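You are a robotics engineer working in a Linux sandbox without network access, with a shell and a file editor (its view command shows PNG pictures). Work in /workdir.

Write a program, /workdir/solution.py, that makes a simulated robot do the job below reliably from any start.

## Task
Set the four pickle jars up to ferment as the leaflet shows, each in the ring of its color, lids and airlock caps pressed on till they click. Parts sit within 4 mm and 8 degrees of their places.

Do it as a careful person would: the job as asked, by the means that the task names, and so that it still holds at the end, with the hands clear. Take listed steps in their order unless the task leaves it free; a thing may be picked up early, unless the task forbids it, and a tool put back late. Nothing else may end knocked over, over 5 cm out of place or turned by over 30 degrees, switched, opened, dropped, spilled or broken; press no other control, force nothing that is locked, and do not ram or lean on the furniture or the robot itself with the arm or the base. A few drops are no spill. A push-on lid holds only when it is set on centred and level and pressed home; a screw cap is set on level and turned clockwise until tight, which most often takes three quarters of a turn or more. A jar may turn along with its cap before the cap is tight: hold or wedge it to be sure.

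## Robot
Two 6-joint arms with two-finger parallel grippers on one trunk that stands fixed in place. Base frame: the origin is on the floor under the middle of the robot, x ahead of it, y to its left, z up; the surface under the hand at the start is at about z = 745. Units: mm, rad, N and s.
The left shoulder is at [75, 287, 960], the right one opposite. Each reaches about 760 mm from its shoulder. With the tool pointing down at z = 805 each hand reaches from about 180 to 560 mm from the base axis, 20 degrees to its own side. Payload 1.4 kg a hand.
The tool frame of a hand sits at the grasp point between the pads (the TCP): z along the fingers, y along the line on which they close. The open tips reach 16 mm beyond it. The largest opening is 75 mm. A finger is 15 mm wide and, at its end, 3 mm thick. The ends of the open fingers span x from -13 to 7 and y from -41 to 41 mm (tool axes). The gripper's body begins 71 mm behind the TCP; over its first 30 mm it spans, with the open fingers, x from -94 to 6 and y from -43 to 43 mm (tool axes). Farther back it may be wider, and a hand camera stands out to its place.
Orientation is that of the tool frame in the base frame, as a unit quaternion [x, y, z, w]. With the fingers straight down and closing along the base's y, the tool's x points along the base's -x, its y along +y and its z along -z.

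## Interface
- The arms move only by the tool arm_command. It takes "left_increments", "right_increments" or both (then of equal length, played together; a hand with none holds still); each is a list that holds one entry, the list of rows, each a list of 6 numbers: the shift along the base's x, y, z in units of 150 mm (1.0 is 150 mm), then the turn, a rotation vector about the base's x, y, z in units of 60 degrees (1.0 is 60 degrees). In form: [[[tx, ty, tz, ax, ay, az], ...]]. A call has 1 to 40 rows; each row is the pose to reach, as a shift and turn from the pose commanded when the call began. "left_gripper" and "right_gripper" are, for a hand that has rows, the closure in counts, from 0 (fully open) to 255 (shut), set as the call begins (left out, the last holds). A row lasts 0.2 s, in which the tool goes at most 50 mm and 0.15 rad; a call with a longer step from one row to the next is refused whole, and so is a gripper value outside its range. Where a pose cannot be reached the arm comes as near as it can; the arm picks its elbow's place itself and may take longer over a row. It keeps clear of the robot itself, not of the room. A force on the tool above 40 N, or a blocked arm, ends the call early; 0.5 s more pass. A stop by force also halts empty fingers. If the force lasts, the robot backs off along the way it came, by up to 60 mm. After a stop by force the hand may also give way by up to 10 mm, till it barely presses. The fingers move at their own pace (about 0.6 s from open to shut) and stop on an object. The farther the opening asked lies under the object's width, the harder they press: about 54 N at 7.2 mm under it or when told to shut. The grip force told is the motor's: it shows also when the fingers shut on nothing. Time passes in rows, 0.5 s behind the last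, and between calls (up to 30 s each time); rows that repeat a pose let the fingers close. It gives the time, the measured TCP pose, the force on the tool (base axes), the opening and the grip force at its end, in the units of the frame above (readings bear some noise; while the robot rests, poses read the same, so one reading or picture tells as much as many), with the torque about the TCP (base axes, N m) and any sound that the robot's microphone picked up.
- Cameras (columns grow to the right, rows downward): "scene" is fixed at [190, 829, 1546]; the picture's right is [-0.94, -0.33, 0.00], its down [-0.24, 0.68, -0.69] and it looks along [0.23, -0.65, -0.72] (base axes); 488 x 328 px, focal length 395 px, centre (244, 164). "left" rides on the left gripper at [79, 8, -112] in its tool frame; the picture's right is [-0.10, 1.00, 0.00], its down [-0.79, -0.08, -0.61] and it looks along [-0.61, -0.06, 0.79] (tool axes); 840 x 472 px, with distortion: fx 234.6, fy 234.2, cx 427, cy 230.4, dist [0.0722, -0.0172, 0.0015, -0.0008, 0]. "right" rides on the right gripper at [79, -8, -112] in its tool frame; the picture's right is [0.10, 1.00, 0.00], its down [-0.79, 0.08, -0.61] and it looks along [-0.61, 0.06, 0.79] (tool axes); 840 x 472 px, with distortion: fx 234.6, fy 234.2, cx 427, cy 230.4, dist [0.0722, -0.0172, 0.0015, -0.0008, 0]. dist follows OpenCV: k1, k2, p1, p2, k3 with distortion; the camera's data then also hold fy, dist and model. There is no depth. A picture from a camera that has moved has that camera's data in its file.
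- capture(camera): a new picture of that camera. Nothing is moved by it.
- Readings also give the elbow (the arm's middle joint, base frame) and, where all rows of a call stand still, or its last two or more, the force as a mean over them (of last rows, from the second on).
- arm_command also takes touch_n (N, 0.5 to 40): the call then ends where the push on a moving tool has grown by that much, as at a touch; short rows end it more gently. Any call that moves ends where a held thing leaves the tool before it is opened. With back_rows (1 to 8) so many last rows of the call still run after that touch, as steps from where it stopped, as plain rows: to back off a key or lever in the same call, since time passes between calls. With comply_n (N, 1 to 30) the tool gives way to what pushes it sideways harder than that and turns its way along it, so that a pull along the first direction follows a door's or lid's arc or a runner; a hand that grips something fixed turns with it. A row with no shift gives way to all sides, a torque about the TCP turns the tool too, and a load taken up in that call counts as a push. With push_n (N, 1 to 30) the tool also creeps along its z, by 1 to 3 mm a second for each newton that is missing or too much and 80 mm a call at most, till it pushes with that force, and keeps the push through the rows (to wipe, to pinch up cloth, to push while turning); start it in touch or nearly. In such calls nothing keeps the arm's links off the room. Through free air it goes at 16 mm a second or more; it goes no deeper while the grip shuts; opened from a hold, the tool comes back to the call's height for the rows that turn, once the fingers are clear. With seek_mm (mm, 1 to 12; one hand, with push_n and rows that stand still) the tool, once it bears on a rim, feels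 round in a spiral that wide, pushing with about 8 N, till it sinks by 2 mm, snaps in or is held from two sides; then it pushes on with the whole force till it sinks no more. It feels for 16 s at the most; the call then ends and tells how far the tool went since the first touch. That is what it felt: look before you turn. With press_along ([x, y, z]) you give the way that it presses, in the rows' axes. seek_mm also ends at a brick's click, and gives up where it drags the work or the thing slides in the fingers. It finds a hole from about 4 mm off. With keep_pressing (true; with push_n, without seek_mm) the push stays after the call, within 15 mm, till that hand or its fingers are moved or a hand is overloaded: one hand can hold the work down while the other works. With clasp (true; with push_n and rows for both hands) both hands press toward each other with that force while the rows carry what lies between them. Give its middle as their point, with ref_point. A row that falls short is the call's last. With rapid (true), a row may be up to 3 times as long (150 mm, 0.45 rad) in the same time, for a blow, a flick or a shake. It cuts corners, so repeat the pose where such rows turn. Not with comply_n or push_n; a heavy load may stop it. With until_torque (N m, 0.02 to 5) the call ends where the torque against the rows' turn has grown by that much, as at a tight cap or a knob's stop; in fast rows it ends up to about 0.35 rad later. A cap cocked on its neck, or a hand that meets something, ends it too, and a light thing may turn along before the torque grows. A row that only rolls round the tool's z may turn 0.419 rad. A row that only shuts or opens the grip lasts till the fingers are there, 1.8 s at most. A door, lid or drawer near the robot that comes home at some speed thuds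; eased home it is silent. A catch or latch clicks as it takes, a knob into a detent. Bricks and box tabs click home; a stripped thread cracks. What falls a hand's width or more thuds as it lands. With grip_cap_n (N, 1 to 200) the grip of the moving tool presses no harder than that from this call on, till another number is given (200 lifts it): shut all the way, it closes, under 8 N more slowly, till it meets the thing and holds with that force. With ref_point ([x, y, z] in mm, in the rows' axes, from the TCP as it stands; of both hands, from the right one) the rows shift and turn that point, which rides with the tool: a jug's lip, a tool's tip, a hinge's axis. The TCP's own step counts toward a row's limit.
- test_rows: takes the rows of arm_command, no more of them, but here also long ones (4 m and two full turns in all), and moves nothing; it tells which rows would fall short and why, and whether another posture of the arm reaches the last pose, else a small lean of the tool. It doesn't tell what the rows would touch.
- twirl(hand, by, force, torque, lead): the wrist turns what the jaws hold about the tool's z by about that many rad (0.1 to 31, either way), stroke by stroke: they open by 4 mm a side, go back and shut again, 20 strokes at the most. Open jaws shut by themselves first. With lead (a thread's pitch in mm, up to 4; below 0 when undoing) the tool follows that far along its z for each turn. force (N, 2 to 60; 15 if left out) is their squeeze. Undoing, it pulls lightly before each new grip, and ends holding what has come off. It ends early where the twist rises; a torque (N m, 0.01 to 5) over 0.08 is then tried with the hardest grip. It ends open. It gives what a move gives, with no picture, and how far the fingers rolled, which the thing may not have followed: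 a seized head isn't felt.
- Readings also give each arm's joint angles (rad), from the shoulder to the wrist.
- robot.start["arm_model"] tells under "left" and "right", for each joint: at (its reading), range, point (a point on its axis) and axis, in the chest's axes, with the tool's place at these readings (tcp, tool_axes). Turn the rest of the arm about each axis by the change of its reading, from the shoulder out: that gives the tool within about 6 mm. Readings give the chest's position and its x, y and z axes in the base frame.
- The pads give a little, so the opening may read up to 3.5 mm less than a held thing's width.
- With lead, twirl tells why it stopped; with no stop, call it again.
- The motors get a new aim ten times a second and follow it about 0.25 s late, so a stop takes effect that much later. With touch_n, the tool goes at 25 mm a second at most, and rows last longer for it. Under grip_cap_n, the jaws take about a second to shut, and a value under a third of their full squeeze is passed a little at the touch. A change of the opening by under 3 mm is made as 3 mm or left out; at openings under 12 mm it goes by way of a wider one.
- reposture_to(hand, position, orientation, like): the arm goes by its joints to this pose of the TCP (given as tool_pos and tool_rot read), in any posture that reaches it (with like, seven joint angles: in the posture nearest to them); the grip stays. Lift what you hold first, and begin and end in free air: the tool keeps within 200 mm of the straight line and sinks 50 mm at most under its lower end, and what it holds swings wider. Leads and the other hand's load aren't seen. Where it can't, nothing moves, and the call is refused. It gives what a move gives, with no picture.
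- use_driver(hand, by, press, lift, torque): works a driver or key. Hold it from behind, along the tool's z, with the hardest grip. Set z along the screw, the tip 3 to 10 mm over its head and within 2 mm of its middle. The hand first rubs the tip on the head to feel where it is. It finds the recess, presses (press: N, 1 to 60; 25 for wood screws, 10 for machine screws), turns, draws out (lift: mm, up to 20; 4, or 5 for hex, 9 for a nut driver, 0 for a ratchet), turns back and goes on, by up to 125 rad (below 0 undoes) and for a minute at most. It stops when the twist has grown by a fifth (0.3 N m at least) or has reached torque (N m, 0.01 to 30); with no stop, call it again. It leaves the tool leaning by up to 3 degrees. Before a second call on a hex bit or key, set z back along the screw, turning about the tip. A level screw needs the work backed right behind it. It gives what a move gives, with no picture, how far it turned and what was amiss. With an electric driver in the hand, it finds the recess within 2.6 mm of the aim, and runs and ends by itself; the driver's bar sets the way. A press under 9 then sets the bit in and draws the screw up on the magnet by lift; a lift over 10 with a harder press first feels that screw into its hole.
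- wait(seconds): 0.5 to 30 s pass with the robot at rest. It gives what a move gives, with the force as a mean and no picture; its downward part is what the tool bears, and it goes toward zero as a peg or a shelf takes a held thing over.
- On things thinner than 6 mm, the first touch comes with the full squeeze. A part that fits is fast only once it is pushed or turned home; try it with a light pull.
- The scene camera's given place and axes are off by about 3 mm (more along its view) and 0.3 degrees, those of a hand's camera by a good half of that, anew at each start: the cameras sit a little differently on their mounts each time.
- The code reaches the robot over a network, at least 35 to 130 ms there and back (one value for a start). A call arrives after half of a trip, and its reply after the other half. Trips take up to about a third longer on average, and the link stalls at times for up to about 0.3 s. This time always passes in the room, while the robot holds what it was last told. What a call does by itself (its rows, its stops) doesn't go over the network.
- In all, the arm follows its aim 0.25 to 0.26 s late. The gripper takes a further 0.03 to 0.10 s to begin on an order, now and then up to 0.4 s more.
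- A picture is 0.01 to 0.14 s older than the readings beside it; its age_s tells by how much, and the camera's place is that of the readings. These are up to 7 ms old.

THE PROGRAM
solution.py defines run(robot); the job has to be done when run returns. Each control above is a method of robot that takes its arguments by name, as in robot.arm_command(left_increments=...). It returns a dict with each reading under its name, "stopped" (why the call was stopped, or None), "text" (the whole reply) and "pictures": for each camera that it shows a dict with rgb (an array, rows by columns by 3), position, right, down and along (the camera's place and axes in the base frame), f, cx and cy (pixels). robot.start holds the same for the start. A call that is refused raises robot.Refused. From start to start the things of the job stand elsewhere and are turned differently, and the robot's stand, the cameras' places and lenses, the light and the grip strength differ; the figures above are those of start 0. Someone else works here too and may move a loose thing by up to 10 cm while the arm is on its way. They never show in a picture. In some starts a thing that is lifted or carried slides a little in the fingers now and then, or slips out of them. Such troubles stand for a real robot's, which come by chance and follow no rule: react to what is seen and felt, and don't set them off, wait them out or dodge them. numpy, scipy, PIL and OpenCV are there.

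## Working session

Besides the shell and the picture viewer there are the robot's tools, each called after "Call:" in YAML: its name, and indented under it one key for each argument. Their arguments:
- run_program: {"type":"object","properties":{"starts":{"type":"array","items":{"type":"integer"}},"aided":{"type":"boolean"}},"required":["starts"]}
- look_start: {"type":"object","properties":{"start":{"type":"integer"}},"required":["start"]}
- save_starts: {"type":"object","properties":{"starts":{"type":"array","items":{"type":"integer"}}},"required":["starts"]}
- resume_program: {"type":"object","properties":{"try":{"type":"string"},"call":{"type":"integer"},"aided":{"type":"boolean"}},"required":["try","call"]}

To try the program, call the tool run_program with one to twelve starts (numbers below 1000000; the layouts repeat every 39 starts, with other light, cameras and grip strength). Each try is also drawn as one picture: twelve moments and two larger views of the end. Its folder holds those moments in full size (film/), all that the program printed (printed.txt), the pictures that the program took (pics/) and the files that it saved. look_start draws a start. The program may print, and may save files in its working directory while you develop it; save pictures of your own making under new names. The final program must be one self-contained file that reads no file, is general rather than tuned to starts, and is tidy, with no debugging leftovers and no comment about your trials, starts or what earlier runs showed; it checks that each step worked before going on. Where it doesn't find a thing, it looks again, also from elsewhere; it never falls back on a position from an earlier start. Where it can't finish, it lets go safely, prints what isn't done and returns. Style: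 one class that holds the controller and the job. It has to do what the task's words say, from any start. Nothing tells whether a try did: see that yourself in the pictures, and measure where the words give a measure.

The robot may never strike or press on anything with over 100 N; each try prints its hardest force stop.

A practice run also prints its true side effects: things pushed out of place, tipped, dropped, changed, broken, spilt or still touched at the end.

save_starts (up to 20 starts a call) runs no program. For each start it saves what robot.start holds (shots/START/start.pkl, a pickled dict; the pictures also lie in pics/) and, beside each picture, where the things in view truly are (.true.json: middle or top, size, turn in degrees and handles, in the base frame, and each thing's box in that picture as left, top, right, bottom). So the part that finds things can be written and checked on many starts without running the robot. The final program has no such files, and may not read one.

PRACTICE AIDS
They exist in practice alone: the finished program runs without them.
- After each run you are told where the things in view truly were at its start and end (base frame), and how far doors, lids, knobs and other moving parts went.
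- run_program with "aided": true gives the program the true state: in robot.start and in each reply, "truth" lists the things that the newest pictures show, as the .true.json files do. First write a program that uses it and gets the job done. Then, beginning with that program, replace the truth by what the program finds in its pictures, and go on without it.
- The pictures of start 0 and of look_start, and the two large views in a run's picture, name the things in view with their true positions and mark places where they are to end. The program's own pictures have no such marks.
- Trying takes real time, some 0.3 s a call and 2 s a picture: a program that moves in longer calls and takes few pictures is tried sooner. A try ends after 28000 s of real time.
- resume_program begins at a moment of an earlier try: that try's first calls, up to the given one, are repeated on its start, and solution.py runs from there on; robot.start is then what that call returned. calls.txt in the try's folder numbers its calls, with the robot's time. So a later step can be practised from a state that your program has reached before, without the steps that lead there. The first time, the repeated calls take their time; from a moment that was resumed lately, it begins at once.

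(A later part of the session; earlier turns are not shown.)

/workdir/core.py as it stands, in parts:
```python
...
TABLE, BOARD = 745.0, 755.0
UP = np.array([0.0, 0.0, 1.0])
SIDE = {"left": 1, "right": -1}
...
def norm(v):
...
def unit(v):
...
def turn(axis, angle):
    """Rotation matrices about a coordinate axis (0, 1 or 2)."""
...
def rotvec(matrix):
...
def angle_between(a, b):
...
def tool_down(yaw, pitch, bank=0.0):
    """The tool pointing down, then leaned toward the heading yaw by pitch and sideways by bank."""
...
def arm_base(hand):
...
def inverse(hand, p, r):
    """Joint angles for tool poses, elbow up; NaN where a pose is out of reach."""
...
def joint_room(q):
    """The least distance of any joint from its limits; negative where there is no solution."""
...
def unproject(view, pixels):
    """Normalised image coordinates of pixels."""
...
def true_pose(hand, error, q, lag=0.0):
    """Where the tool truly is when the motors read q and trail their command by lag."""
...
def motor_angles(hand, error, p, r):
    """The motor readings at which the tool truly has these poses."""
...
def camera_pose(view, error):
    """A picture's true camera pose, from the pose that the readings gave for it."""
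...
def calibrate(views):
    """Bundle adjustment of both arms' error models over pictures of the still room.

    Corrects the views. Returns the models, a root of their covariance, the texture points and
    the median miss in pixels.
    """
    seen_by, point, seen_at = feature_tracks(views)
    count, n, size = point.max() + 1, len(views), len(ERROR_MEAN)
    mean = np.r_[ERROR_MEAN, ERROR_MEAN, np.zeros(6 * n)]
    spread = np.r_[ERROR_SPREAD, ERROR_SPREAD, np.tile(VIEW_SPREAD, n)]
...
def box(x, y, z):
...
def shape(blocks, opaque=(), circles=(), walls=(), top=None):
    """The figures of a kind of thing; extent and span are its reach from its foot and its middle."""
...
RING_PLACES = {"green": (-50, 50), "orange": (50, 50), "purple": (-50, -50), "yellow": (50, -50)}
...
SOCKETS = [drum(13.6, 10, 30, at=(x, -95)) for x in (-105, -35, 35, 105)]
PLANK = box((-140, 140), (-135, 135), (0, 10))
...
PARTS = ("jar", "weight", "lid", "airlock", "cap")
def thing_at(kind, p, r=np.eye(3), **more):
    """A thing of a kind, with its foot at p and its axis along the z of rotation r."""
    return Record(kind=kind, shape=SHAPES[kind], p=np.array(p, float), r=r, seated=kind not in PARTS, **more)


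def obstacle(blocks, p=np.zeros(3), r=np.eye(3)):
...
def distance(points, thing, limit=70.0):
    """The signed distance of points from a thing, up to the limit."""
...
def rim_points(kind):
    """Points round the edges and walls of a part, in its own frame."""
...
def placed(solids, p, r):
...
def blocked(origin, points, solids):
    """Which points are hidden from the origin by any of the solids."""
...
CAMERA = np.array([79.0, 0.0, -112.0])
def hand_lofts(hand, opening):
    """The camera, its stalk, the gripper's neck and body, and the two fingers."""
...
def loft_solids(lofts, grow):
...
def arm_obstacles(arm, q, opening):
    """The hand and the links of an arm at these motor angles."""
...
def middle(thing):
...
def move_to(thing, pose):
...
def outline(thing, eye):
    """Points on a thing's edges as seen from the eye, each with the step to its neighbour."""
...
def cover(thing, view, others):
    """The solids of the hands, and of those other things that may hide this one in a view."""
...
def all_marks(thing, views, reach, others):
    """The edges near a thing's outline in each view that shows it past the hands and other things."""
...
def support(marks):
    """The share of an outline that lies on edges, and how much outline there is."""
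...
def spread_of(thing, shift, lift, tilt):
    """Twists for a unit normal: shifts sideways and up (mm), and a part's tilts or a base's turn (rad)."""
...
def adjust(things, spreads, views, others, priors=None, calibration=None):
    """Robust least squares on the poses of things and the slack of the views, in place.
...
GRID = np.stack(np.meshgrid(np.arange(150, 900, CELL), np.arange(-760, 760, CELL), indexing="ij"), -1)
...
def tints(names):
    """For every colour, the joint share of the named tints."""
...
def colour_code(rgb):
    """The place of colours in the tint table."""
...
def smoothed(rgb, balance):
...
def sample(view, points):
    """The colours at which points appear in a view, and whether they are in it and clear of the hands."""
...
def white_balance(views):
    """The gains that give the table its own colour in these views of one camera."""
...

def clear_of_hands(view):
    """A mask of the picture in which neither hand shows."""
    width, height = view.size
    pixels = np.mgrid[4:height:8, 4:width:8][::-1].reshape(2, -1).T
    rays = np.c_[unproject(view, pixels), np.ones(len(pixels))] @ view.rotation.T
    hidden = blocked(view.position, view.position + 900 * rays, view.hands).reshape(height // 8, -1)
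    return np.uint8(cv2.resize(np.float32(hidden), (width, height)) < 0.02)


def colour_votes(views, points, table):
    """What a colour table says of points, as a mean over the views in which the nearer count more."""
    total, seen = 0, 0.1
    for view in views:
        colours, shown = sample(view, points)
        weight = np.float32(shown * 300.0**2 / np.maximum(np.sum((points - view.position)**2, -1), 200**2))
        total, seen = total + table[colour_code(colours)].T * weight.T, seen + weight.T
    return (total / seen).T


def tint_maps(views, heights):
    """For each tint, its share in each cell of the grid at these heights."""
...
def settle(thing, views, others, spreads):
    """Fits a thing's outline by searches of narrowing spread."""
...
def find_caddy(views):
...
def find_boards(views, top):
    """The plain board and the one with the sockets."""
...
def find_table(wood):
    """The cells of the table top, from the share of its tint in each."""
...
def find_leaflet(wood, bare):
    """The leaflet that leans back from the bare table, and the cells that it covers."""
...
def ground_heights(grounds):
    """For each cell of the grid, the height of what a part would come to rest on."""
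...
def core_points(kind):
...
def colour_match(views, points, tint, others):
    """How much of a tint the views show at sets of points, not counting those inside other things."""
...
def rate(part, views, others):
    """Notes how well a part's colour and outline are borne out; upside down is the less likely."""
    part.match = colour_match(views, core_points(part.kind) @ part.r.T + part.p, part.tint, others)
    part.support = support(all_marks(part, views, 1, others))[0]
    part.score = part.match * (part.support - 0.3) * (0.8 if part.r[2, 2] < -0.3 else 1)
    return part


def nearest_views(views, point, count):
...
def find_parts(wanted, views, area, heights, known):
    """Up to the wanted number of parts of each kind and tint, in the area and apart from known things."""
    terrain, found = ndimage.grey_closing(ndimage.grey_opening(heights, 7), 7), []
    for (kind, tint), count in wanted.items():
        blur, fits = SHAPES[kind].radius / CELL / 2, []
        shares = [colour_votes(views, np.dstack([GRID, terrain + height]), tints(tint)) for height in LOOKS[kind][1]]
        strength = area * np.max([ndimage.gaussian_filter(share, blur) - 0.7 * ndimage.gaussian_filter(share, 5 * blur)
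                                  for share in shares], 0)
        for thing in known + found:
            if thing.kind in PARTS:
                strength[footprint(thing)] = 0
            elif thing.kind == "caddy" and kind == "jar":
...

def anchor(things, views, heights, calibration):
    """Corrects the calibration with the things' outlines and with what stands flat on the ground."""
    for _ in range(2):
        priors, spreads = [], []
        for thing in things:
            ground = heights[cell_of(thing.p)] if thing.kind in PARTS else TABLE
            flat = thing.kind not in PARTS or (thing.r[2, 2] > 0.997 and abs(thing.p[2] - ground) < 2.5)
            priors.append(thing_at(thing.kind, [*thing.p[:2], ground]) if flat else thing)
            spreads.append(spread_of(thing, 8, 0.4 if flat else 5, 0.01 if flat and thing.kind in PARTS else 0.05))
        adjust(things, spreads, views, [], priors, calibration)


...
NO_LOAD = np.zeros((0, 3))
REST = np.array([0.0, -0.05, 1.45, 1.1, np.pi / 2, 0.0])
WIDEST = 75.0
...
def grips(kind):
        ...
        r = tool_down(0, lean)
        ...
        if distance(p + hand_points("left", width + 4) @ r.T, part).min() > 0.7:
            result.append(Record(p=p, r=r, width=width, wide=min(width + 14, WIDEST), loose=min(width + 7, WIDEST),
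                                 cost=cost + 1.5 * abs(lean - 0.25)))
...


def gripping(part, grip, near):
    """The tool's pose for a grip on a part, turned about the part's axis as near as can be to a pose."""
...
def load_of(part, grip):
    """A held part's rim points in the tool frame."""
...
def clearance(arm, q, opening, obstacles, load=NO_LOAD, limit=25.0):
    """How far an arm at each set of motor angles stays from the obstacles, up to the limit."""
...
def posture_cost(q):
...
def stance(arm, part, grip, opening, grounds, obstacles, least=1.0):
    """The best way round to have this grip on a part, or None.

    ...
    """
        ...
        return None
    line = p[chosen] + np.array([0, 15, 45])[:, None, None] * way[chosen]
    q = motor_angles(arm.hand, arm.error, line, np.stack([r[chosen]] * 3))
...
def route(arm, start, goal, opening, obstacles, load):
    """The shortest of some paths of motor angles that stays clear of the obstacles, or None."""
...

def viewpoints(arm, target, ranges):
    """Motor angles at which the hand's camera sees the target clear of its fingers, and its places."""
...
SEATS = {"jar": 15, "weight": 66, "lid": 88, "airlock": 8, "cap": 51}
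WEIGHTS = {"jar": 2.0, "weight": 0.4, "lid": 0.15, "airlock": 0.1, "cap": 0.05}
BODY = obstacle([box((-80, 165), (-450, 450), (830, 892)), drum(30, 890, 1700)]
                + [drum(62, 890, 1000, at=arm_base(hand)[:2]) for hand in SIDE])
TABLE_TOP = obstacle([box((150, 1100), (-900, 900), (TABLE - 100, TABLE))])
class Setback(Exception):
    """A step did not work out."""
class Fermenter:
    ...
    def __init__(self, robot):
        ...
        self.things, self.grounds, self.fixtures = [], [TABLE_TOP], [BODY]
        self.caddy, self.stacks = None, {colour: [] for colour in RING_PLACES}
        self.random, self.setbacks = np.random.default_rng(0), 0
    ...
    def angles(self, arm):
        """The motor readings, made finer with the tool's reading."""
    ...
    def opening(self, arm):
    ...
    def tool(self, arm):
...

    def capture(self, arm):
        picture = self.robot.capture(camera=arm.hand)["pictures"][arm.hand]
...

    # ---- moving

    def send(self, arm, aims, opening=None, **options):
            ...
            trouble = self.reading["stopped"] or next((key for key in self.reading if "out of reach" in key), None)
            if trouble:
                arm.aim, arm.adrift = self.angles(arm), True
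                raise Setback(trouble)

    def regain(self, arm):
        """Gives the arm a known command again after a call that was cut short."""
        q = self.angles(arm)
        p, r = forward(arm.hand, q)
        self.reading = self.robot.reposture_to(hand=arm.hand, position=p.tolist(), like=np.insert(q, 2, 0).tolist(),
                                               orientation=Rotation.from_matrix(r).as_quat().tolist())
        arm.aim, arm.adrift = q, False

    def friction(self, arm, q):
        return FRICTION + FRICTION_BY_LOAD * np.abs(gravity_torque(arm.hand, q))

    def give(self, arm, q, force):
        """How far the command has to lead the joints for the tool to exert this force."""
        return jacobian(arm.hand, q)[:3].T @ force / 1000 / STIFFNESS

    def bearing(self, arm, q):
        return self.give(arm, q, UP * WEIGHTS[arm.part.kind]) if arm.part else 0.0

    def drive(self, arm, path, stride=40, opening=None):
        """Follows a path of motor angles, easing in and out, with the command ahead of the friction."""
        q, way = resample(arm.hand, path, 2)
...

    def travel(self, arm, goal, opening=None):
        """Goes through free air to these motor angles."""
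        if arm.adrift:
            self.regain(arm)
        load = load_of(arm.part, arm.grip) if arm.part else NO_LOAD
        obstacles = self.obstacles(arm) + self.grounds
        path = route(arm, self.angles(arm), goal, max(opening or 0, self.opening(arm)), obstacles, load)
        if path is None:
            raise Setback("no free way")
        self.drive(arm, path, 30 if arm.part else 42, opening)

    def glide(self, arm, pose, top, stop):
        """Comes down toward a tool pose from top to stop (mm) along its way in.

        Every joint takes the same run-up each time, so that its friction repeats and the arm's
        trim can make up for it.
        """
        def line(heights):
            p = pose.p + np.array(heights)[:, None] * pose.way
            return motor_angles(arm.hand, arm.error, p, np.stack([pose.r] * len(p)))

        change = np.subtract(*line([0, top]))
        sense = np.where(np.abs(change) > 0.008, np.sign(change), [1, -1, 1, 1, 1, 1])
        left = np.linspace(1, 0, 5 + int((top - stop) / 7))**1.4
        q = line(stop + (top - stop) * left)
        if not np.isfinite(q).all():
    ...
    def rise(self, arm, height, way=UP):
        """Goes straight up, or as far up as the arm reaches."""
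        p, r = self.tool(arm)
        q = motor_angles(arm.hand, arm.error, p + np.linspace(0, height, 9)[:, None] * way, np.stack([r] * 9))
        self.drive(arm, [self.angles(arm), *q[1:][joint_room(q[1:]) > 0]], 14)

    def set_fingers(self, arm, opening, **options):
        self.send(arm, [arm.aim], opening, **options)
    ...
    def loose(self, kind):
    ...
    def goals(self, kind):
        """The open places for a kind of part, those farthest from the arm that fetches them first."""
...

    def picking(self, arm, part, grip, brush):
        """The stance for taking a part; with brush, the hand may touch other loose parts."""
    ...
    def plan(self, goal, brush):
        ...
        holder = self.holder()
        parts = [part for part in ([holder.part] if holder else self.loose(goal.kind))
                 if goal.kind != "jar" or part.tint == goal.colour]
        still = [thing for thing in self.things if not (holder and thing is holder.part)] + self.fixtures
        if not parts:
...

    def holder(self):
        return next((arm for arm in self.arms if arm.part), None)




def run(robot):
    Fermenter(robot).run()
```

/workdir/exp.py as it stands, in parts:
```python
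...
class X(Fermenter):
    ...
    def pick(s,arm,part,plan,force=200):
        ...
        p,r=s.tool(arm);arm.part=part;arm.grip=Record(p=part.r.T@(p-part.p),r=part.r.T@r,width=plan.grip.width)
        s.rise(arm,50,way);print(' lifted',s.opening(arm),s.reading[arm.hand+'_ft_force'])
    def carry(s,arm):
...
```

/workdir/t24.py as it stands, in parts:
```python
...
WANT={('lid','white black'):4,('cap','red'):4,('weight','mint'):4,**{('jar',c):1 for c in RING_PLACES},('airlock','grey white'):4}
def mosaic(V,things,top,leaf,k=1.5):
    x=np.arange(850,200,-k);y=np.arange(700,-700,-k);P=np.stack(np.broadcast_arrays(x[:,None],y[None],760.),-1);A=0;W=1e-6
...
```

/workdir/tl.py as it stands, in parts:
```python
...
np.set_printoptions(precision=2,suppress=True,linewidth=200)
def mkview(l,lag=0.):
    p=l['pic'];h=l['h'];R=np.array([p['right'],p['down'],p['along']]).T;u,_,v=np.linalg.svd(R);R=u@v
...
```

```bash
cd /workdir && python3 - <<'E'
p='src/60_plan.py';s=open(p).read()
s=s.replace("loose=min(width + 7, WIDEST)","loose=width + 10").replace("np.array([0, 15, 45])","np.array([0, 20, 72])")
s=s.replace('''def viewpoints(''','''def angles_at(arm, pose, heights):
    """The motor angles with the tool backed off from a pose along its way out."""
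    p = pose.p + np.multiply.outer(heights, pose.way)
    return motor_angles(arm.hand, arm.error, p, np.broadcast_to(pose.r, p.shape + (3,)))


def viewpoints(''')
open(p,'w').write(s)
p='src/70_control.py';s=open(p).read()
a=s.index("    def capture");b=s.index("    # ---- moving")
s=s[:a]+'''    def holder(self):
        return next((arm for arm in self.arms if arm.part), None)

    def capture(self, arm):
        picture = self.robot.capture(camera=arm.hand)["pictures"][arm.hand]
        axes = np.array([picture["right"], picture["down"], picture["along"]]).T
        q = self.angles(arm)
        view = Record(hand=arm.hand, q=q, lag=arm.aim - q, rgb=picture["rgb"], dist=np.array(picture["dist"]),
                      told=(np.array(picture["position"]), Rotation.from_matrix(axes).as_matrix()),
                      focal=np.array([picture["f"], picture["fy"]]), centre=np.array([picture["cx"], picture["cy"]]),
                      size=np.array(picture["rgb"].shape[1::-1]), smooth=smoothed(picture["rgb"], arm.balance),
                      arms=[(each, self.angles(each), self.opening(each)) for each in self.arms])
        view.position, view.rotation = camera_pose(view, arm.error)
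        mask_hands(view)
        return view

'''+s[b:]
s=s.replace('''            if trouble:
                arm.aim, arm.adrift = self.angles(arm), True
                raise Setback(trouble)
''','''            if trouble:
                arm.aim, arm.adrift = self.angles(arm), True
            trouble = self.follow_loads() or trouble
            if trouble:
                raise Setback(trouble)

    def follow_loads(self):
        """Moves held parts along with their hands, and tells if one has left the fingers."""
        for arm in self.arms:
            part = arm.part
            if part and self.opening(arm) < 3:
                arm.part, self.things = None, [thing for thing in self.things if thing is not part]
                return f"the {part.kind} has slipped out of the {arm.hand} hand"
            if part:
                p, r = self.tool(arm)
                part.r = r @ arm.grip.r.T
                part.p = p - part.r @ arm.grip.p
        return None

    def note_grip(self, arm, part, grip):
        """Records how a hand holds a part, from where both are now."""
        p, r = self.tool(arm)
        arm.part, arm.grip = part, Record(**{**vars(grip), "p": part.r.T @ (p - part.p), "r": part.r.T @ r})
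''')
a=s.index("    def travel");b=s.index("    def glide")
s=s[:a]+'''    def travel(self, arm, goal, opening=None):
        """Goes through free air to these motor angles; the other arm makes way if it has to."""
        load, other = load_of(arm.part, arm.grip) if arm.part else NO_LOAD, self.other(arm)
        width = max(opening or 0, self.opening(arm))
        if not joint_room(goal) > 0:
            raise Setback("out of reach")
        if not other.part and goal is not REST and clearance(
                arm, goal[None], width, arm_obstacles(other, self.angles(other), WIDEST), load)[0] < 22:
            self.travel(other, REST)
        path = route(arm, self.angles(arm), goal, width, self.obstacles(arm) + self.grounds, load)
        if path is None and not other.part and goal is not REST:
            self.travel(other, REST)
            path = route(arm, self.angles(arm), goal, width, self.obstacles(arm) + self.grounds, load)
        if path is None:
            raise Setback(f"the {arm.hand} arm has no free way")
        self.drive(arm, path, 30 if arm.part else 42, opening)

'''+s[b:]
s=s.replace('''        def line(heights):
            p = pose.p + np.array(heights)[:, None] * pose.way
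            return motor_angles(arm.hand, arm.error, p, np.stack([pose.r] * len(p)))

        change = np.subtract(*line([0, top]))''','''        change = np.subtract(*angles_at(arm, pose, [0, top]))''').replace("q = line(stop + (top - stop) * left)","q = angles_at(arm, pose, stop + (top - stop) * left)")
s=s.replace('''        p, r = self.tool(arm)
        q = motor_angles(arm.hand, arm.error, p + np.linspace(0, height, 9)[:, None] * way, np.stack([r] * 9))
        self.drive(arm, [self.angles(arm), *q[1:][joint_room(q[1:]) > 0]], 14)''','''        p, r = self.tool(arm)
        q = angles_at(arm, Record(p=p, r=r, way=way), np.linspace(0, height, 9)[1:])
        self.drive(arm, [self.angles(arm), self.angles(arm), *q[joint_room(q) > 0.03]], 14)''')
a=s.index("    def set_fingers")
s=s[:a]+'''    def let_go(self, arm, opening, way=UP):
        arm.part = None
        self.send(arm, [self.angles(arm)] * 2, opening)
        if self.opening(arm) < opening - 4:
            self.send(arm, [arm.aim], opening)
        self.rise(arm, 60, way)

'''
s=s.replace("WEIGHTS = {",'''GAPS = {"jar": 28, "weight": 40, "lid": 18, "airlock": 25, "cap": 17}
PUSHES = {"jar": [8], "weight": [4], "lid": [12, 20, 27, 33, 39, 45], "airlock": [12, 19, 26],
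          "cap": [11, 18, 24, 30, 37, 44]}
CLICKING = ("lid", "cap")
KIT = [("lid", "white black", 4), ("cap", "red", 4), ("weight", "mint", 4),
       *(("jar", colour, 1) for colour in RING_PLACES), ("airlock", "grey white", 4)]
# Poses of the left tool for looking over the table: x, y, z, and heading, pitch and bank in degrees.
LOOKOUTS = np.array([(480, 120, 940, -85, 20, 0), (510, 250, 960, -80, -10, 25), (510, 520, 980, -75, -5, 20),
                     (430, 520, 940, -50, 40, 0), (220, 550, 950, 5, 30, 5), (220, 310, 1000, 5, 20, -5),
                     (420, 270, 940, -10, 45, 0), (220, 110, 950, 15, 30, 0), (510, 80, 980, 80, -10, -30),
                     (490, 260, 950, 100, 5, -5), (470, 430, 940, 95, 15, 0)])
WEIGHTS = {''')
s=s.replace("self.caddy, self.stacks = None,","self.caddy, self.boards, self.area, self.stacks = None, [], None,")
open(p,'w').write(s)
p='src/50_find.py';s=open(p).read()
a=s.index('def clear_of_hands');b=s.index('def colour_votes')
s=s[:a]+'''def mask_hands(view):
    """Gives a view the solids of both hands, and a mask of the pixels in which neither shows."""
    view.hands = np.concatenate([
        placed(loft_solids(hand_lofts(arm.hand, opening)[2 * (arm.hand == view.hand):], 1.5),
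               *true_pose(arm.hand, arm.error, q)) for arm, q, opening in view.arms])
    width, height = view.size
    pixels = np.mgrid[4:height:8, 4:width:8][::-1].reshape(2, -1).T
    rays = np.c_[unproject(view, pixels), np.ones(len(pixels))] @ view.rotation.T
    hidden = blocked(view.position, view.position + 900 * rays, view.hands).reshape(height // 8, -1)
    view.free = np.uint8(cv2.resize(np.float32(hidden), (width, height)) < 0.02)


'''+s[b:]
s=s.replace("for (kind, tint), count in wanted.items():","for kind, tint, count in wanted:")
s=s.replace("part.match = colour_match(views, core_points(part.kind) @ part.r.T + part.p, part.tint, others)","points = core_points(part.kind) @ part.r.T + part.p\n    part.match = colour_match(views, points, part.tint, [other for other in others if other is not part])")
s=s.replace("def anchor(",'''def is_gone(part, view, others):
    """Whether a view shows the place of a part, but neither its colour nor its outline."""
    points = core_points(part.kind) @ part.r.T + part.p
    colours, shown = sample(view, points)
    shown &= ~blocked(view.position, points, cover(part, view, others))
    return (shown.mean() > 0.7 and tints(part.tint)[colour_code(colours[shown])].mean() < 0.1
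            and support(all_marks(part, [view], 1, others))[0] < 0.42)


def refit(thing, views, others, spread):
    """Fits a thing near where it was; it is looked for farther off if that leaves it poorly borne out."""
    def fit(*spreads):
        pose = settle(Record(**vars(thing)), views, rest, spreads)
        return support(all_marks(pose, views, 1, rest))[0], pose

    rest = [other for other in others if other is not thing]
    share, pose = fit(spread)
    if share < 0.6:
        wider, farther = fit(2.5 * np.array(spread), 0.6 * np.array(spread))
        if wider > share + 0.06:
            share, pose = wider, farther
    move_to(thing, pose)
    return share


def apart(a, b):
    """The distance between the middles of two poses of a part, and the angle between their axes."""
    return np.array([norm(middle(a) - middle(b)), angle_between(a.r[:, 2], b.r[:, 2])])


def anchor(''')
open(p,'w').write(s)
p='src/80_job.py';s=open(p).read()
s=s[:s.index("    def holder")]
open(p,'w').write(s)
p='src/30_shapes.py';s=open(p).read()
s=s.replace("seated=kind not in PARTS, **more)","seated=kind not in PARTS,\n                  doubts=0, **more)")
open(p,'w').write(s)
p='tl.py';s=open(p).read()
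s=s.replace("def mkview",'''def clear_of_hands(view):
    width, height = view.size
    pixels = np.mgrid[4:height:8, 4:width:8][::-1].reshape(2, -1).T
    rays = np.c_[unproject(view, pixels), np.ones(len(pixels))] @ view.rotation.T
    hidden = blocked(view.position, view.position + 900 * rays, view.hands).reshape(height // 8, -1)
    return np.uint8(cv2.resize(np.float32(hidden), (width, height)) < 0.02)
def mkview''')
open(p,'w').write(s)
p='t24.py';s=open(p).read()
s=s.replace(s[s.index("WANT="):s.index("def mosaic")],"WANT=KIT\n");open(p,'w').write(s)
E
cat > src/75_look.py <<'E'
    # ---- looking

    def look_round(self):
        """Pictures of the table by the free hands, from above all that may stand there."""
        lift = max([0] + [part.p[2] + part.shape.height - 860 for stack in self.stacks.values() for part in stack])
        fixtures, views = self.fixtures, []
        self.fixtures = fixtures + [obstacle([box((150, 900), (-900, 900), (700, 880 + lift))])]
        try:
            for arm in sorted(self.arms, key=lambda arm: -self.tool(arm)[0][2]):
                self.travel(arm, REST, None if arm.part else WIDEST)
            for arm in (arm for arm in self.arms if not arm.part):
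                lookouts = LOOKOUTS + min(self.setbacks, 2) * self.random.normal(0, [8, 12, 0, 4, 0, 0], LOOKOUTS.shape)
                for lookout in lookouts * [1, SIDE[arm.hand], 1, SIDE[arm.hand], 1, SIDE[arm.hand]]:
                    q = inverse(arm.hand, lookout[:3] + lift * UP, tool_down(*np.radians(lookout[3:])))
                    if joint_room(q) > 0.04 and clearance(arm, q[None], WIDEST, self.obstacles(arm))[0] > 10:
                        self.travel(arm, q)
                        views.append(self.capture(arm))
                self.travel(arm, REST)
        finally:
            self.fixtures = fixtures
        return views

    def learn_room(self, views):
        """Calibrates arms and cameras, and finds the table with the caddy, the boards and the leaflet."""
        calibration = calibrate(views)
        if len(calibration.points) < 60 or calibration.miss > 0.6:
            raise Setback("the pictures do not fit together")
        for arm in self.arms:
            own = [view for view in views if view.hand == arm.hand]
            arm.error, arm.balance = calibration.errors[arm.hand], arm.balance * white_balance(own)
        for view in views:
            view.smooth = smoothed(view.rgb, self.arms[view.hand == "right"].balance)
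            mask_hands(view)
        caddy, wood = find_caddy(views), tint_maps(views, TABLE)["table"]
        if not caddy:
            raise Setback("the caddy is not to be seen")
        top = find_table(wood)
        self.caddy, self.boards = caddy, find_boards(views, top)
        anchor([caddy] + self.boards, views, None, calibration)
        leaflet, covered = find_leaflet(wood, top & (ground_heights([caddy] + self.boards) == TABLE))
        self.things, self.area = [caddy], top & ~covered
        self.find_missing(views)
        anchor(self.things + self.boards, views, self.heights(), calibration)
        self.grounds = [TABLE_TOP] + [obstacle([PLANK], board.p, board.r) for board in self.boards]
        self.fixtures = [BODY, leaflet] + [obstacle(SOCKETS, board.p, board.r)
                                           for board in self.boards if board.kind == "rack"]

    def heights(self):
        return ground_heights(self.boards + [thing for thing in self.things if thing.seated])

    def find_missing(self, views):
        wanted = [(kind, tint, count - sum(thing.kind == kind and thing.tint == tint for thing in self.things))
                  for kind, tint, count in KIT]
        self.things += find_parts([each for each in wanted if each[2] > 0], views, self.area, self.heights(),
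                                  self.things + self.boards)

    def review(self, views):
        """Brings the caddy, the stacks and the loose parts up to date with new pictures."""
        old, share = Record(**vars(self.caddy)), refit(self.caddy, views, self.things, (1.5, 0.5, 0.01))
        found = find_caddy(views)
        if found and support(all_marks(found, views, 1, []))[0] > share + 0.08:
            move_to(self.caddy, found)
        for colour, stack in self.stacks.items():
            for part in stack:
                part.p[:2] = (self.caddy.p + self.caddy.r @ old.r.T @ (part.p - old.p))[:2]
            while stack and not self.sits_well(stack[-1], colour, nearest_views(views, middle(stack[-1]), 9)):
                stack.pop().seated = False
        if self.holder():
            return
        for part in [thing for thing in self.things if not thing.seated]:
            near, old = nearest_views(views, middle(part), 9), Record(**vars(part))
            rate(settle(part, near, self.things, [(1.5, 1, 0.04)]), near, self.things)
            if part.score < 0.8 * old.score or apart(part, old)[0] > 3:
                self.things = [thing for thing in self.things if thing is not part]
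        self.find_missing(views)
        for kind in ("jar", "weight"):
            for goal, part in itertools.product(self.goals(kind), self.loose(kind)):
                if self.suits(part, goal) and (apart(part, goal) < TOLERANCE).all():
                    self.seat(part, goal)

    def sits_well(self, part, colour, views):
        """Whether the views show the top part of a stack in its place; what has clicked stays."""
        goal = self.goal(part.kind, colour)
        share = refit(part, views, self.things, (1.5, 1.5, 0.03))
        if share > 0.42 and (apart(part, goal) < TOLERANCE).all():
            part.p, part.r = np.r_[middle(part)[:2], goal.p[2]], np.eye(3)
        elif part.kind in CLICKING:
            move_to(part, goal)
        else:
            return False
        return True

    def watch(self, arm, place):
        """Has the other hand's camera look at a part's place from the side."""
        observer, target = self.other(arm), place.goal.p + UP * (GAPS[place.goal.kind] - 12)
        q, eyes = viewpoints(observer, target, (200, 240, 290, 350))
        sight, beside = eyes - target, unit((place.p + place.r @ CAMERA - target)[:2])
        cost = (3 * (unit(sight[:, :2]) @ beside)**2 + norm(sight) / 120 + 4 * (unit(sight)[:, 2] - 0.4)**2
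                + posture_cost(q) / 2 + 0.4 * (np.abs(q - self.angles(observer)).max(1) > 0.05))
        still = [thing for thing in self.things if thing is not arm.part]
        obstacles = still + self.fixtures + self.grounds + [
            each for angles in angles_at(arm, place, [0, 35, 70]) for each in arm_obstacles(arm, angles, WIDEST)]
        solids = np.concatenate([placed(loft_solids(hand_lofts(arm.hand, arm.grip.width), 2), place.p + UP * 20, place.r)]
                                + [placed(thing.shape.solids, thing.p, thing.r) for thing in still
                                   if norm((thing.p - target)[:2]) > 30 and thing.kind != "caddy"])
        best, points = None, target + rim_points(place.goal.kind) * [1, 1, 0.5]
        for k in np.argsort(cost)[:300]:
            if best is not None and cost[k] > cost[best]:
                break
            if clearance(observer, q[k:k + 1], WIDEST, obstacles, limit=30.0)[0] > 29:
                cost[k] += 4 * blocked(eyes[k], points, solids).mean()
                best = k if best is None or cost[k] < cost[best] else best
        if best is not None and np.abs(q[best] - self.angles(observer)).max() > 0.05:
            self.travel(observer, q[best], WIDEST)

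    def sight_part(self, arm, part):
        """Looks at a part that a hand is about to take, and at the things round it."""
        giver, old = self.holder(), Record(**vars(part))
        views = [self.capture(each) for each in (arm, giver) if each]
        spread = (2, 2, 0.05) if giver else (2, 0.4, 0.015)
        share = refit(part, views, self.things, spread)
        adjust([part], [spread_of(part, *spread)], views, self.things, None if giver else [old])
        if giver:
            self.note_grip(giver, part, giver.grip)
        elif share < 0.43 or apart(part, old)[0] > 3.5 or is_gone(part, views[0], self.things):
            move_to(part, old)
            self.doubt(part)
        for thing in self.things:
            if not (giver or thing.seated or thing is part) and norm(thing.p - part.p) < 200 and is_gone(
                    thing, views[0], self.things):
                self.doubt(thing)
        return apart(part, old)

    def doubt(self, thing):
        """Calls for a new look round, unless one has already found the thing unmoved."""
        thing.doubts += 1
        if thing.doubts < 2:
            raise Setback(f"the {thing.kind} does not show where it was")

    def sight_load(self, arm, goal):
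        """Measures the held part and what it is to sit on with both cameras, and renews the goal."""
        part, base, views = arm.part, goal.base, [self.capture(each) for each in self.arms]
        level = thing_at(base.kind, base.p)
        spreads = (2, 2, 0.05), (1.5, 0.5, 0.008)
        shares = [refit(thing, views, self.things, spread) for thing, spread in zip((part, base), spreads)]
        if shares[1] < 0.4 or norm(base.p - level.p) > 6:
            base.p = level.p
            self.doubt(base)
        adjust([part, base], [spread_of(thing, *spread) for thing, spread in zip((part, base), spreads)],
               views, self.things, [part, level])
        seat = self.goal(part.kind, goal.colour)
        if base.kind in PARTS:
            base.p, base.r = np.r_[seat.p[:2], base.p[2]], np.eye(3)
        move_to(goal, seat)
        self.note_grip(arm, part, arm.grip)
        if shares[0] < 0.4:
            self.doubt(part)

E
cat > src/85_act.py <<'E'
    # ---- handling

    def fetch(self, arm, part, grip, pose):
        """Takes a part from where it lies, or from the other hand unless it has shifted in there."""
        giver = self.holder()
        ahead = (rim_points(part.kind) @ part.r.T + part.p - pose.p - 16 * pose.r[:, 2]) @ pose.way
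        clear = np.clip(ahead.max() + 10, 30 if giver else 0, 50)
        self.travel(arm, angles_at(arm, pose, clear + 22), grip.wide)
        arm.trim = np.zeros(6)
        for _ in range(3):
            arm.trim = arm.trim + self.glide(arm, pose, clear + 22, clear)
            change = self.sight_part(arm, part)
            pose = gripping(part, grip, pose)
            if giver and (change > [5, 0.14]).any():
                self.rise(arm, 40, pose.way)
                return
            if change[0] < 1.5 and not giver:
                break
        self.glide(arm, pose, clear + 22, 0)
        self.send(arm, [arm.aim], 0)
        if abs(self.opening(arm) - grip.width + 1) > 3.5:
            self.let_go(arm, grip.wide, pose.way)
            raise Setback(f"the fingers have missed the {part.kind}")
        self.note_grip(arm, part, grip)
        part.doubts = 0
        if giver:
            self.let_go(giver, giver.grip.wide, -self.tool(giver)[1][:, 2])
        else:
            self.rise(arm, 55, pose.way)

    def hand_over(self, giver, grip, poses):
        taker = self.other(giver)
        self.travel(giver, angles_at(giver, poses[0], 0))
        self.fetch(taker, giver.part, grip, gripping(giver.part, grip, poses[1]))

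    def deliver(self, arm, place):
        """Lines the held part up over its place and sets it in, unless it has shifted in the hand."""
        part, goal, gap, pose = arm.part, place.goal, GAPS[arm.part.kind] - place.drop, place
        self.watch(arm, place)
        self.travel(arm, angles_at(arm, place, gap + 22))
        self.watch(arm, place)
        arm.trim = np.zeros(6)
        for attempt in range(9):
            arm.trim = arm.trim + (0.7 if attempt else 1) * self.glide(arm, pose, gap + 22, gap)
            self.sight_load(arm, goal)
            pose = gripping(thing_at(part.kind, goal.p + place.drop * UP), arm.grip, pose)
            if norm(pose.p - place.p) > 6 or norm(rotvec(pose.r @ place.r.T)) > 0.12:
                return
            if norm((part.p - goal.p)[:2]) < 1 + 0.25 * attempt and part.r[2, 2] > 0.999:
                self.glide(arm, pose, gap + 22, 0)
                if self.press(arm, goal, place.drop):
                    self.seat(part, goal)
                    self.let_go(arm, arm.grip.loose)
                    if not self.sits_well(part, goal.colour, [self.capture(each) for each in self.arms]):
                        raise Setback(f"the {part.kind} does not show in its place")
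                    self.setbacks = 0
                    return
                self.rise(arm, gap + 10)
        raise Setback(f"the {part.kind} does not go into its place")

    def press(self, arm, goal, drop):
        """Pushes the held part down, harder and harder; tells whether it is home."""
        rest, q, kind = arm.aim, self.angles(arm), goal.kind
        self.sounds = self.sounds[-1:]
        for force in [] if drop else PUSHES[kind]:
            if "snap" in "".join(self.sounds) or (force > 15 and arm.part.p[2] > goal.p[2] + 7):
                break
            self.send(arm, np.linspace(arm.aim, rest + self.give(arm, q, -force * UP), 3)[[1, 2, 2]])
        low = arm.part.p[2] < goal.p[2] + drop + 4
        if arm.aim is not rest:
            self.send(arm, np.linspace(arm.aim, rest, 4)[1:])
        return "snap" in "".join(self.sounds) if kind in CLICKING else low

    def seat(self, part, goal):
        move_to(part, goal)
        part.seated, part.doubts = True, 0
        self.stacks[goal.colour].append(part)

    def put_down(self, arm):
        """Sets the held part down on a free piece of the table."""
        part, still = arm.part, self.obstacles(arm)
        spots = GRID[ndimage.binary_erosion(self.area & (self.heights() == TABLE), iterations=14)][::7]
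        spots = spots[np.min([distance(np.insert(spots, 2, TABLE + 20, 1), thing) for thing in still], 0) > 60]
        for tilt in (0, np.pi / 2, -np.pi / 2, np.pi):
            for spot in spots[np.argsort(norm(spots - arm_base(arm.hand)[:2] - [330, 0]))[:150:10]]:
                r = turn(2, np.arctan2(*(spot - arm_base(arm.hand)[:2])[::-1])) @ turn(1, tilt)
                lying = thing_at(part.kind, [*spot, TABLE - (rim_points(part.kind) @ r[2]).min()], r)
                pose = stance(arm, lying, arm.grip, arm.grip.loose, self.grounds, still, 0.0)
                if pose:
                    self.travel(arm, angles_at(arm, pose, 30))
                    self.glide(arm, pose, 30, -1)
                    self.let_go(arm, arm.grip.loose, pose.way)
                    return
        raise Setback(f"there is no room to put the {part.kind} down")

    # ---- the job

    def step(self, kind):
        """Takes one part of a kind a stage further: into a hand, into the other hand or into its place."""
        holder = self.holder()
        plans = (self.plan(goal, brush) for brush in (False, True) for goal in self.goals(kind))
        plan = next((plan for plan in plans if plan), None)
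        if holder and (not plan or self.setbacks % 3 == 2):
            self.put_down(holder)
            raise Setback(f"the {kind} has to be taken anew")
        if not plan:
            raise Setback(f"no {kind} is to be seen within reach")
        if plan.pick:
            self.fetch(plan.pick.arm, plan.pick.part, plan.pick.grip, plan.pick)
        elif plan.meeting:
            self.hand_over(holder, plan.place.grip, plan.meeting)
        else:
            self.deliver(holder, plan.place)

    def withdraw(self):
        """Gets the hands clear of whatever they were doing."""
        for arm in self.arms:
            if arm.adrift:
                self.regain(arm)
        if all(arm.part for arm in self.arms):
            self.let_go(self.arms[0], self.arms[0].grip.wide, -self.tool(self.arms[0])[1][:, 2])
        for arm in self.arms:
            if self.tool(arm)[0][2] < 950 and self.caddy:
                self.rise(arm, 70)

    def survey(self):
        self.withdraw()
        views = self.look_round()
        self.review(views) if self.caddy else self.learn_room(views)

    def run(self):
        informed = False
        for _ in range(160):
            try:
                if not informed:
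                    self.survey()
                    informed = True
                done = min(map(len, self.stacks.values()))
                if done == len(PARTS):
                    break
                self.step(PARTS[done])
            except (Setback, self.robot.Refused) as trouble:
                print("Setback:", trouble)
                informed, self.setbacks = False, self.setbacks + 1
                if self.setbacks > 7:
                    break
        self.finish()

    def finish(self):
        """Lets go of what is still held, moves both hands clear and says what is not done."""
        for action in [self.withdraw] + [functools.partial(self.park, arm) for arm in self.arms]:
            try:
                action()
            except (Setback, self.robot.Refused) as trouble:
                print("Setback:", trouble)
        for colour, stack in self.stacks.items():
            if len(stack) < len(PARTS):
                print(f"Not done in the {colour} ring:", ", ".join(PARTS[len(stack):]))

    def park(self, arm):
        if arm.part:
            self.put_down(arm)
        self.travel(arm, REST)

E
python3 - <<'E'
p='/workdir/src/80_job.py';s=open(p).read()
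s=s.replace('''        parts = [part for part in ([holder.part] if holder else self.loose(goal.kind))
                 if goal.kind != "jar" or part.tint == goal.colour]
''','''        parts = [part for part in ([holder.part] if holder else self.loose(goal.kind)) if self.suits(part, goal)]
''')
s=s.replace('''    def picking''','''    def suits(self, part, goal):
        return part.kind == goal.kind and (part.kind != "jar" or part.tint == goal.colour)

    def picking''')
open(p,'w').write(s)
p='/workdir/src/70_control.py';s=open(p).read()
s=s.replace('CLICKING = (','TOLERANCE = np.array([3.5, 0.12])\nCLICKING = (')
open(p,'w').write(s)
E
cat > dev2.py <<'E'
# dev harness: logs + snapshots round the real program
import core,pickle,time,sys,os,traceback,copy
from core import *
np.set_printoptions(precision=1,suppress=True,linewidth=200)
lean=lambda g:np.degrees(np.arctan2(np.sign(g.r[:,2]@-np.cross(g.r[:,1],UP)*-1)*np.hypot(*g.r[:2,2]),-g.r[2,2]))
class R:
    def __init__(s,r,n=0): s.r=r;s.n=n;s.start=r.start;s.Refused=r.Refused;s.truth=None
    def __getattr__(s,k):
        f=getattr(s.r,k)
        def g(**a):
            x=f(**a);s.n+=1
            if x.get('truth'): s.truth=x['truth']
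            return x
        return g
LOG=open('log.txt','w',buffering=1)
def log(*a): print(*a,file=LOG)
class D(Fermenter):
    def send(s,arm,aims,opening=None,**k):
        try: super().send(arm,aims,opening,**k)
        finally:
            ex={k:v for k,v in s.reading.items() if not k.startswith(('left','right','chest')) and k not in('text','truth','pictures','time_s') and v}
            if ex: log('    EXTRA',s.robot.n,ex)
            if s.pressing: log('      push z%+.1f F'%(arm.part.p[2]-s.pressing.p[2] if arm.part else 0),np.array(s.reading[arm.hand+'_ft_force']),'xy',(arm.part.p-s.pressing.p)[:2] if arm.part else 0,'tilt %.1f'%np.degrees(np.arccos(arm.part.r[2,2])) if arm.part else '')
    pressing=None;last=()
    def capture(s,arm):
        v=super().capture(arm);v.n=s.robot.n;s.last=(list(s.last)+[v])[-2:];return v
    def dump(s,name,**k):
        def sv(v): return {**{a:b for a,b in vars(v).items() if a not in('rgb','smooth','free','arms')},'png':cv2.imencode('.png',v.smooth,[16,1])[1],'free':cv2.imencode('.png',v.free)[1]}
        k['views']=[sv(v) for v in k['views']];pickle.dump(k,open(name+'.pkl','wb'))
    def learn_room(s,views):
        super().learn_room(views);s.dump(f'survey{s.robot.n}',views=views,things=s.things,boards=s.boards,area=s.area);s.listing()
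    def review(s,views):
        old=copy.deepcopy(s.things);super().review(views);s.dump(f'survey{s.robot.n}',views=views,things=s.things,old=old,boards=s.boards,area=s.area);s.listing()
    def listing(s):
        log('WORLD',s.robot.n,'n',len(s.things)-1,'caddy',s.caddy.p,[len(x) for x in s.stacks.values()],' '.join(f"{t.kind[0]}({middle(t)[0]:.0f},{middle(t)[1]:.0f},{middle(t)[2]:.0f};{np.degrees(np.arccos(t.r[2,2])):.0f}|{t.match*100:.0f}/{t.support*100:.0f})" for t in s.things if not t.seated))
    def step(s,kind):
        pickle.dump({k:v for k,v in vars(s).items() if k not in('robot','reading','last')},open(f'snap{s.robot.n}.pkl','wb'))
        super().step(kind)
    def survey(s):
        pickle.dump({k:v for k,v in vars(s).items() if k not in('robot','reading','last')},open(f'snap{s.robot.n}.pkl','wb'))
        log(s.robot.n,'SURVEY',sys.exc_info()[1] or '');super().survey()
    def fetch(s,arm,part,grip,pose):
        log(s.robot.n,'TAKE' if s.holder() else 'FETCH',part.kind,arm.hand,middle(part),'tilt %.0f lean %.0f w%d gap %.1f'%(np.degrees(np.arccos(part.r[2,2])),lean(grip),grip.width,getattr(pose,'gap',0)),'t=%.0f cpu=%.0f'%(s.reading['time_s'],time.process_time()))
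        super().fetch(arm,part,grip,pose);log('    width',s.opening(arm))
    def deliver(s,arm,place):
        log(s.robot.n,'DELIVER',arm.part.kind,place.goal.colour,arm.hand,'lean %.0f drop %d gap %.1f'%(lean(arm.grip),place.drop,place.gap));super().deliver(arm,place)
    def glide(s,arm,pose,top,stop):
        e=super().glide(arm,pose,top,stop)
        if stop<=0: log('    down miss',s.tool(arm)[0]-pose.p)
        return e
    def sight_part(s,arm,part):
        old=copy.deepcopy(s.things);o=Record(**vars(part));SH.clear()
        try: return super().sight_part(arm,part)
        finally: log('    sight',s.robot.n,middle(part)-middle(o),'%.1fdeg'%np.degrees(apart(part,o)[1]),SH);s.dump(f'sight{s.robot.n}',views=s.last[-2 if s.holder() else -1:],old=old,things=s.things,focus=[part])
    def sight_load(s,arm,goal):
        old=copy.deepcopy(s.things);part=arm.part;o=Record(**vars(part));g=goal.p;SH.clear()
        try: super().sight_load(arm,goal)
        finally: log('    load',s.robot.n,middle(part)-middle(o),'%.1fdeg'%np.degrees(apart(part,o)[1]),'goal',goal.p-g,'off',part.p-goal.p,'tilt %.1f'%np.degrees(np.arccos(part.r[2,2])),SH);s.dump(f'sight{s.robot.n}',views=s.last,old=old,things=s.things,focus=[part,goal.base])
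    def sits_well(s,part,colour,views):
        SH.clear();g=s.goal(part.kind,colour);ok=super().sits_well(part,colour,views);log('    sits',s.robot.n,ok,SH,FIT[0]-middle(g),'%.1fdeg'%FIT[1])
        if len(views)==2: s.dump(f'sight{s.robot.n}',views=views,things=s.things,focus=[part])
        return ok
    def press(s,arm,goal,drop):
        s.pressing=goal
        try: ok=super().press(arm,goal,drop);log('    pressed',ok);return ok
        finally: s.pressing=None
    def put_down(s,arm): log(s.robot.n,'PUT DOWN');super().put_down(arm)
SH=[];FIT=[0,0];_refit=core.refit
def refit(t,*a):
    r=_refit(t,*a);SH.append(int(r*100));FIT[:]=middle(t),np.degrees(np.arccos(min(t.r[2,2],1)));return r
core.refit=refit
def both(*a): print(*a);log('!!',*a)
core.print=both
def go(robot,snap=None,cls=D):
    f=cls(R(robot))
    if snap:
        run,n=snap;vars(f).update(pickle.load(open(f'/workdir/runs/{run}/snap{n}.pkl','rb')));f.robot.n=n
        sv=f.survey;first=[1]
        f.survey=lambda:(first.clear() if first else sv())
    try: f.run()
    except Exception: both(traceback.format_exc()[-900:])
    both('END',[len(x) for x in f.stacks.values()],'calls',f.robot.n,'t %.0f cpu %.0f'%(f.reading['time_s'],time.process_time()))
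E
cat > solution.py <<'E'
import sys; sys.path.insert(0,'/workdir')
import dev2
def run(robot): dev2.go(robot)
E
python3 build.py && python3 -m pyflakes core.py 2>/dev/null; python3 t33.py 27 | grep air
```

```text
   airlock r45(14,14) r37(14,13) r45(14,14) r120>29[8](14,13)
```

Call:
run_program:
  starts: [25,18]
  aided: true

```text
start 25: the program ran to its end; ended at 464 s after 238 calls; force stops 0; side effects: none; picture: runs/020_start25/film.png
truly, at the start (base frame, mm): fermenting caddy middle [440.0, 50.0, 762.0], turned -90.0 degrees; cucumber pickle jar middle [530.0, 365.0, 804.0], turned -64.0 degrees; pickling weight middle [389.0, 318.0, 768.0], turned 66.0 degrees; airlock middle [274.0, -402.0, 775.0], turned -16.0 degrees; carrot pickle jar middle [388.0, 430.0, 804.0], turned -29.0 degrees; pickling weight middle [386.0, 229.0, 768.0], turned 5.0 degrees; airlock middle [528.0, -381.0, 775.0], turned -1.0 degrees; cabbage pickle jar middle [512.0, 483.0, 804.0], turned 18.0 degrees; pickling weight middle [297.0, 363.0, 768.0], turned 75.0 degrees; airlock middle [354.0, -329.0, 785.0], turned -163.0 degrees; lemon pickle jar middle [555.0, 279.0, 804.0], turned -99.0 degrees; pickling weight middle [321.0, 288.0, 768.0], turned 177.0 degrees; airlock middle [292.0, -281.0, 785.0], turned 9.0 degrees; fermenting lid middle [577.0, -143.0, 764.0], turned -153.0 degrees; airlock cap middle [306.0, -107.0, 761.0], turned 60.0 degrees; fermenting lid middle [510.0, -240.0, 768.0], turned -90.0 degrees
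truly, at the end (base frame, mm): fermenting caddy middle [440.0, 50.0, 762.0], turned -90.0 degrees; cucumber pickle jar middle [490.0, 100.0, 809.0], turned -134.0 degrees; pickling weight middle [389.0, 0.0, 839.0], turned 27.0 degrees; airlock middle [274.0, -402.0, 775.0], turned -16.0 degrees; carrot pickle jar middle [490.0, 0.0, 809.0], turned -79.0 degrees; pickling weight middle [491.0, 0.0, 839.0], turned -24.0 degrees; airlock middle [528.0, -381.0, 775.0], turned -1.0 degrees; cabbage pickle jar middle [390.0, 101.0, 809.0], turned -22.0 degrees; pickling weight middle [390.0, 101.0, 839.0], turned 6.0 degrees; airlock middle [354.0, -329.0, 785.0], turned -163.0 degrees; lemon pickle jar middle [390.0, 0.0, 809.0], turned -139.0 degrees; pickling weight middle [489.0, 101.0, 839.0], turned 157.0 degrees; airlock middle [292.0, -281.0, 785.0], turned 9.0 degrees; fermenting lid middle [577.0, -143.0, 764.0], turned -153.0 degrees; airlock cap middle [306.0, -107.0, 761.0], turned 60.0 degrees; fermenting lid middle [510.0, -240.0, 768.0], turned -90.0 degrees
Setback: right hand out of reach, approached as far as the arm can
Setback: it found no way there; nothing moved
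Setback: it found no way there; nothing moved
Setback: it found no way there; nothing moved
Setback: it found no way there; nothing moved
Setback: it found no way there; nothing moved
Setback: it found no way there; nothing moved
Setback: it found no way there; nothing moved
Setback: it found no way there; nothing moved
Not done in the green ring: lid, airlock, cap
Not done in the orange ring: lid, airlock, cap
Not done in the purple ring: lid, airlock, cap
Not done in the yellow ring: lid, airlock, cap
END [2, 2, 2, 2] calls 230 t 464 cpu 74

start 18: the program ran to its end; ended at 990 s after 540 calls; force stops 0; side effects: none; picture: runs/020_start18/film.png
truly, at the start (base frame, mm): fermenting caddy middle [463.0, 120.0, 762.0], turned -83.0 degrees; cucumber pickle jar middle [582.0, 387.0, 804.0], turned -134.0 degrees; pickling weight middle [453.0, 412.0, 768.0], turned 117.0 degrees; airlock middle [627.0, -348.0, 775.0], turned 171.0 degrees; carrot pickle jar middle [479.0, 495.0, 804.0], turned -102.0 degrees; pickling weight middle [531.0, 289.0, 768.0], turned 179.0 degrees; airlock middle [516.0, -332.0, 775.0], turned 25.0 degrees; cabbage pickle jar middle [569.0, 500.0, 804.0], turned -82.0 degrees; pickling weight middle [353.0, 510.0, 768.0], turned 5.0 degrees; airlock middle [392.0, -237.0, 785.0], turned -63.0 degrees; lemon pickle jar middle [378.0, 328.0, 804.0], turned 14.0 degrees; pickling weight middle [348.0, 404.0, 768.0], turned 8.0 degrees; airlock middle [352.0, -354.0, 775.0], turned 24.0 degrees; fermenting lid middle [587.0, -98.0, 768.0], turned 25.0 degrees; airlock cap middle [331.0, -83.0, 761.0], turned -144.0 degrees; fermenting lid middle [560.0, -190.0, 768.0], turned -90.0 degrees
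truly, at the end (base frame, mm): fermenting caddy middle [463.0, 120.0, 762.0], turned -83.0 degrees; cucumber pickle jar middle [507.0, 176.0, 809.0], turned -163.0 degrees; pickling weight middle [418.0, 65.0, 839.0], turned 68.0 degrees; airlock middle [627.0, -348.0, 775.0], turned 171.0 degrees; carrot pickle jar middle [518.0, 77.0, 809.0], turned -162.0 degrees; pickling weight middle [505.0, 176.0, 839.0], turned 159.0 degrees; airlock middle [516.0, -332.0, 775.0], turned 25.0 degrees; cabbage pickle jar middle [407.0, 164.0, 809.0], turned -121.0 degrees; pickling weight middle [408.0, 164.0, 839.0], turned -55.0 degrees; lemon pickle jar middle [419.0, 65.0, 809.0], turned -16.0 degrees; pickling weight middle [518.0, 77.0, 839.0], turned -32.0 degrees; airlock middle [352.0, -354.0, 775.0], turned 24.0 degrees; fermenting lid middle [587.0, -98.0, 768.0], turned 25.0 degrees; airlock cap middle [331.0, -83.0, 761.0], turned -144.0 degrees; fermenting lid middle [560.0, -190.0, 768.0], turned -90.0 degrees; airlock cap middle [405.0, -128.0, 761.0], turned -90.0 degrees
Setback: the right arm has no free way
Setback: the weight has to be taken anew
Setback: no weight is to be seen within reach
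Setback: no weight is to be seen within reach
Setback: no weight is to be seen within reach
Setback: no weight is to be seen within reach
Setback: no weight is to be seen within reach
Setback: no weight is to be seen within reach
Not done in the green ring: weight, lid, airlock, cap
Not done in the orange ring: lid, airlock, cap
Not done in the purple ring: lid, airlock, cap
Not done in the yellow ring: lid, airlock, cap
END [1, 2, 2, 2] calls 540 t 990 cpu 121
```

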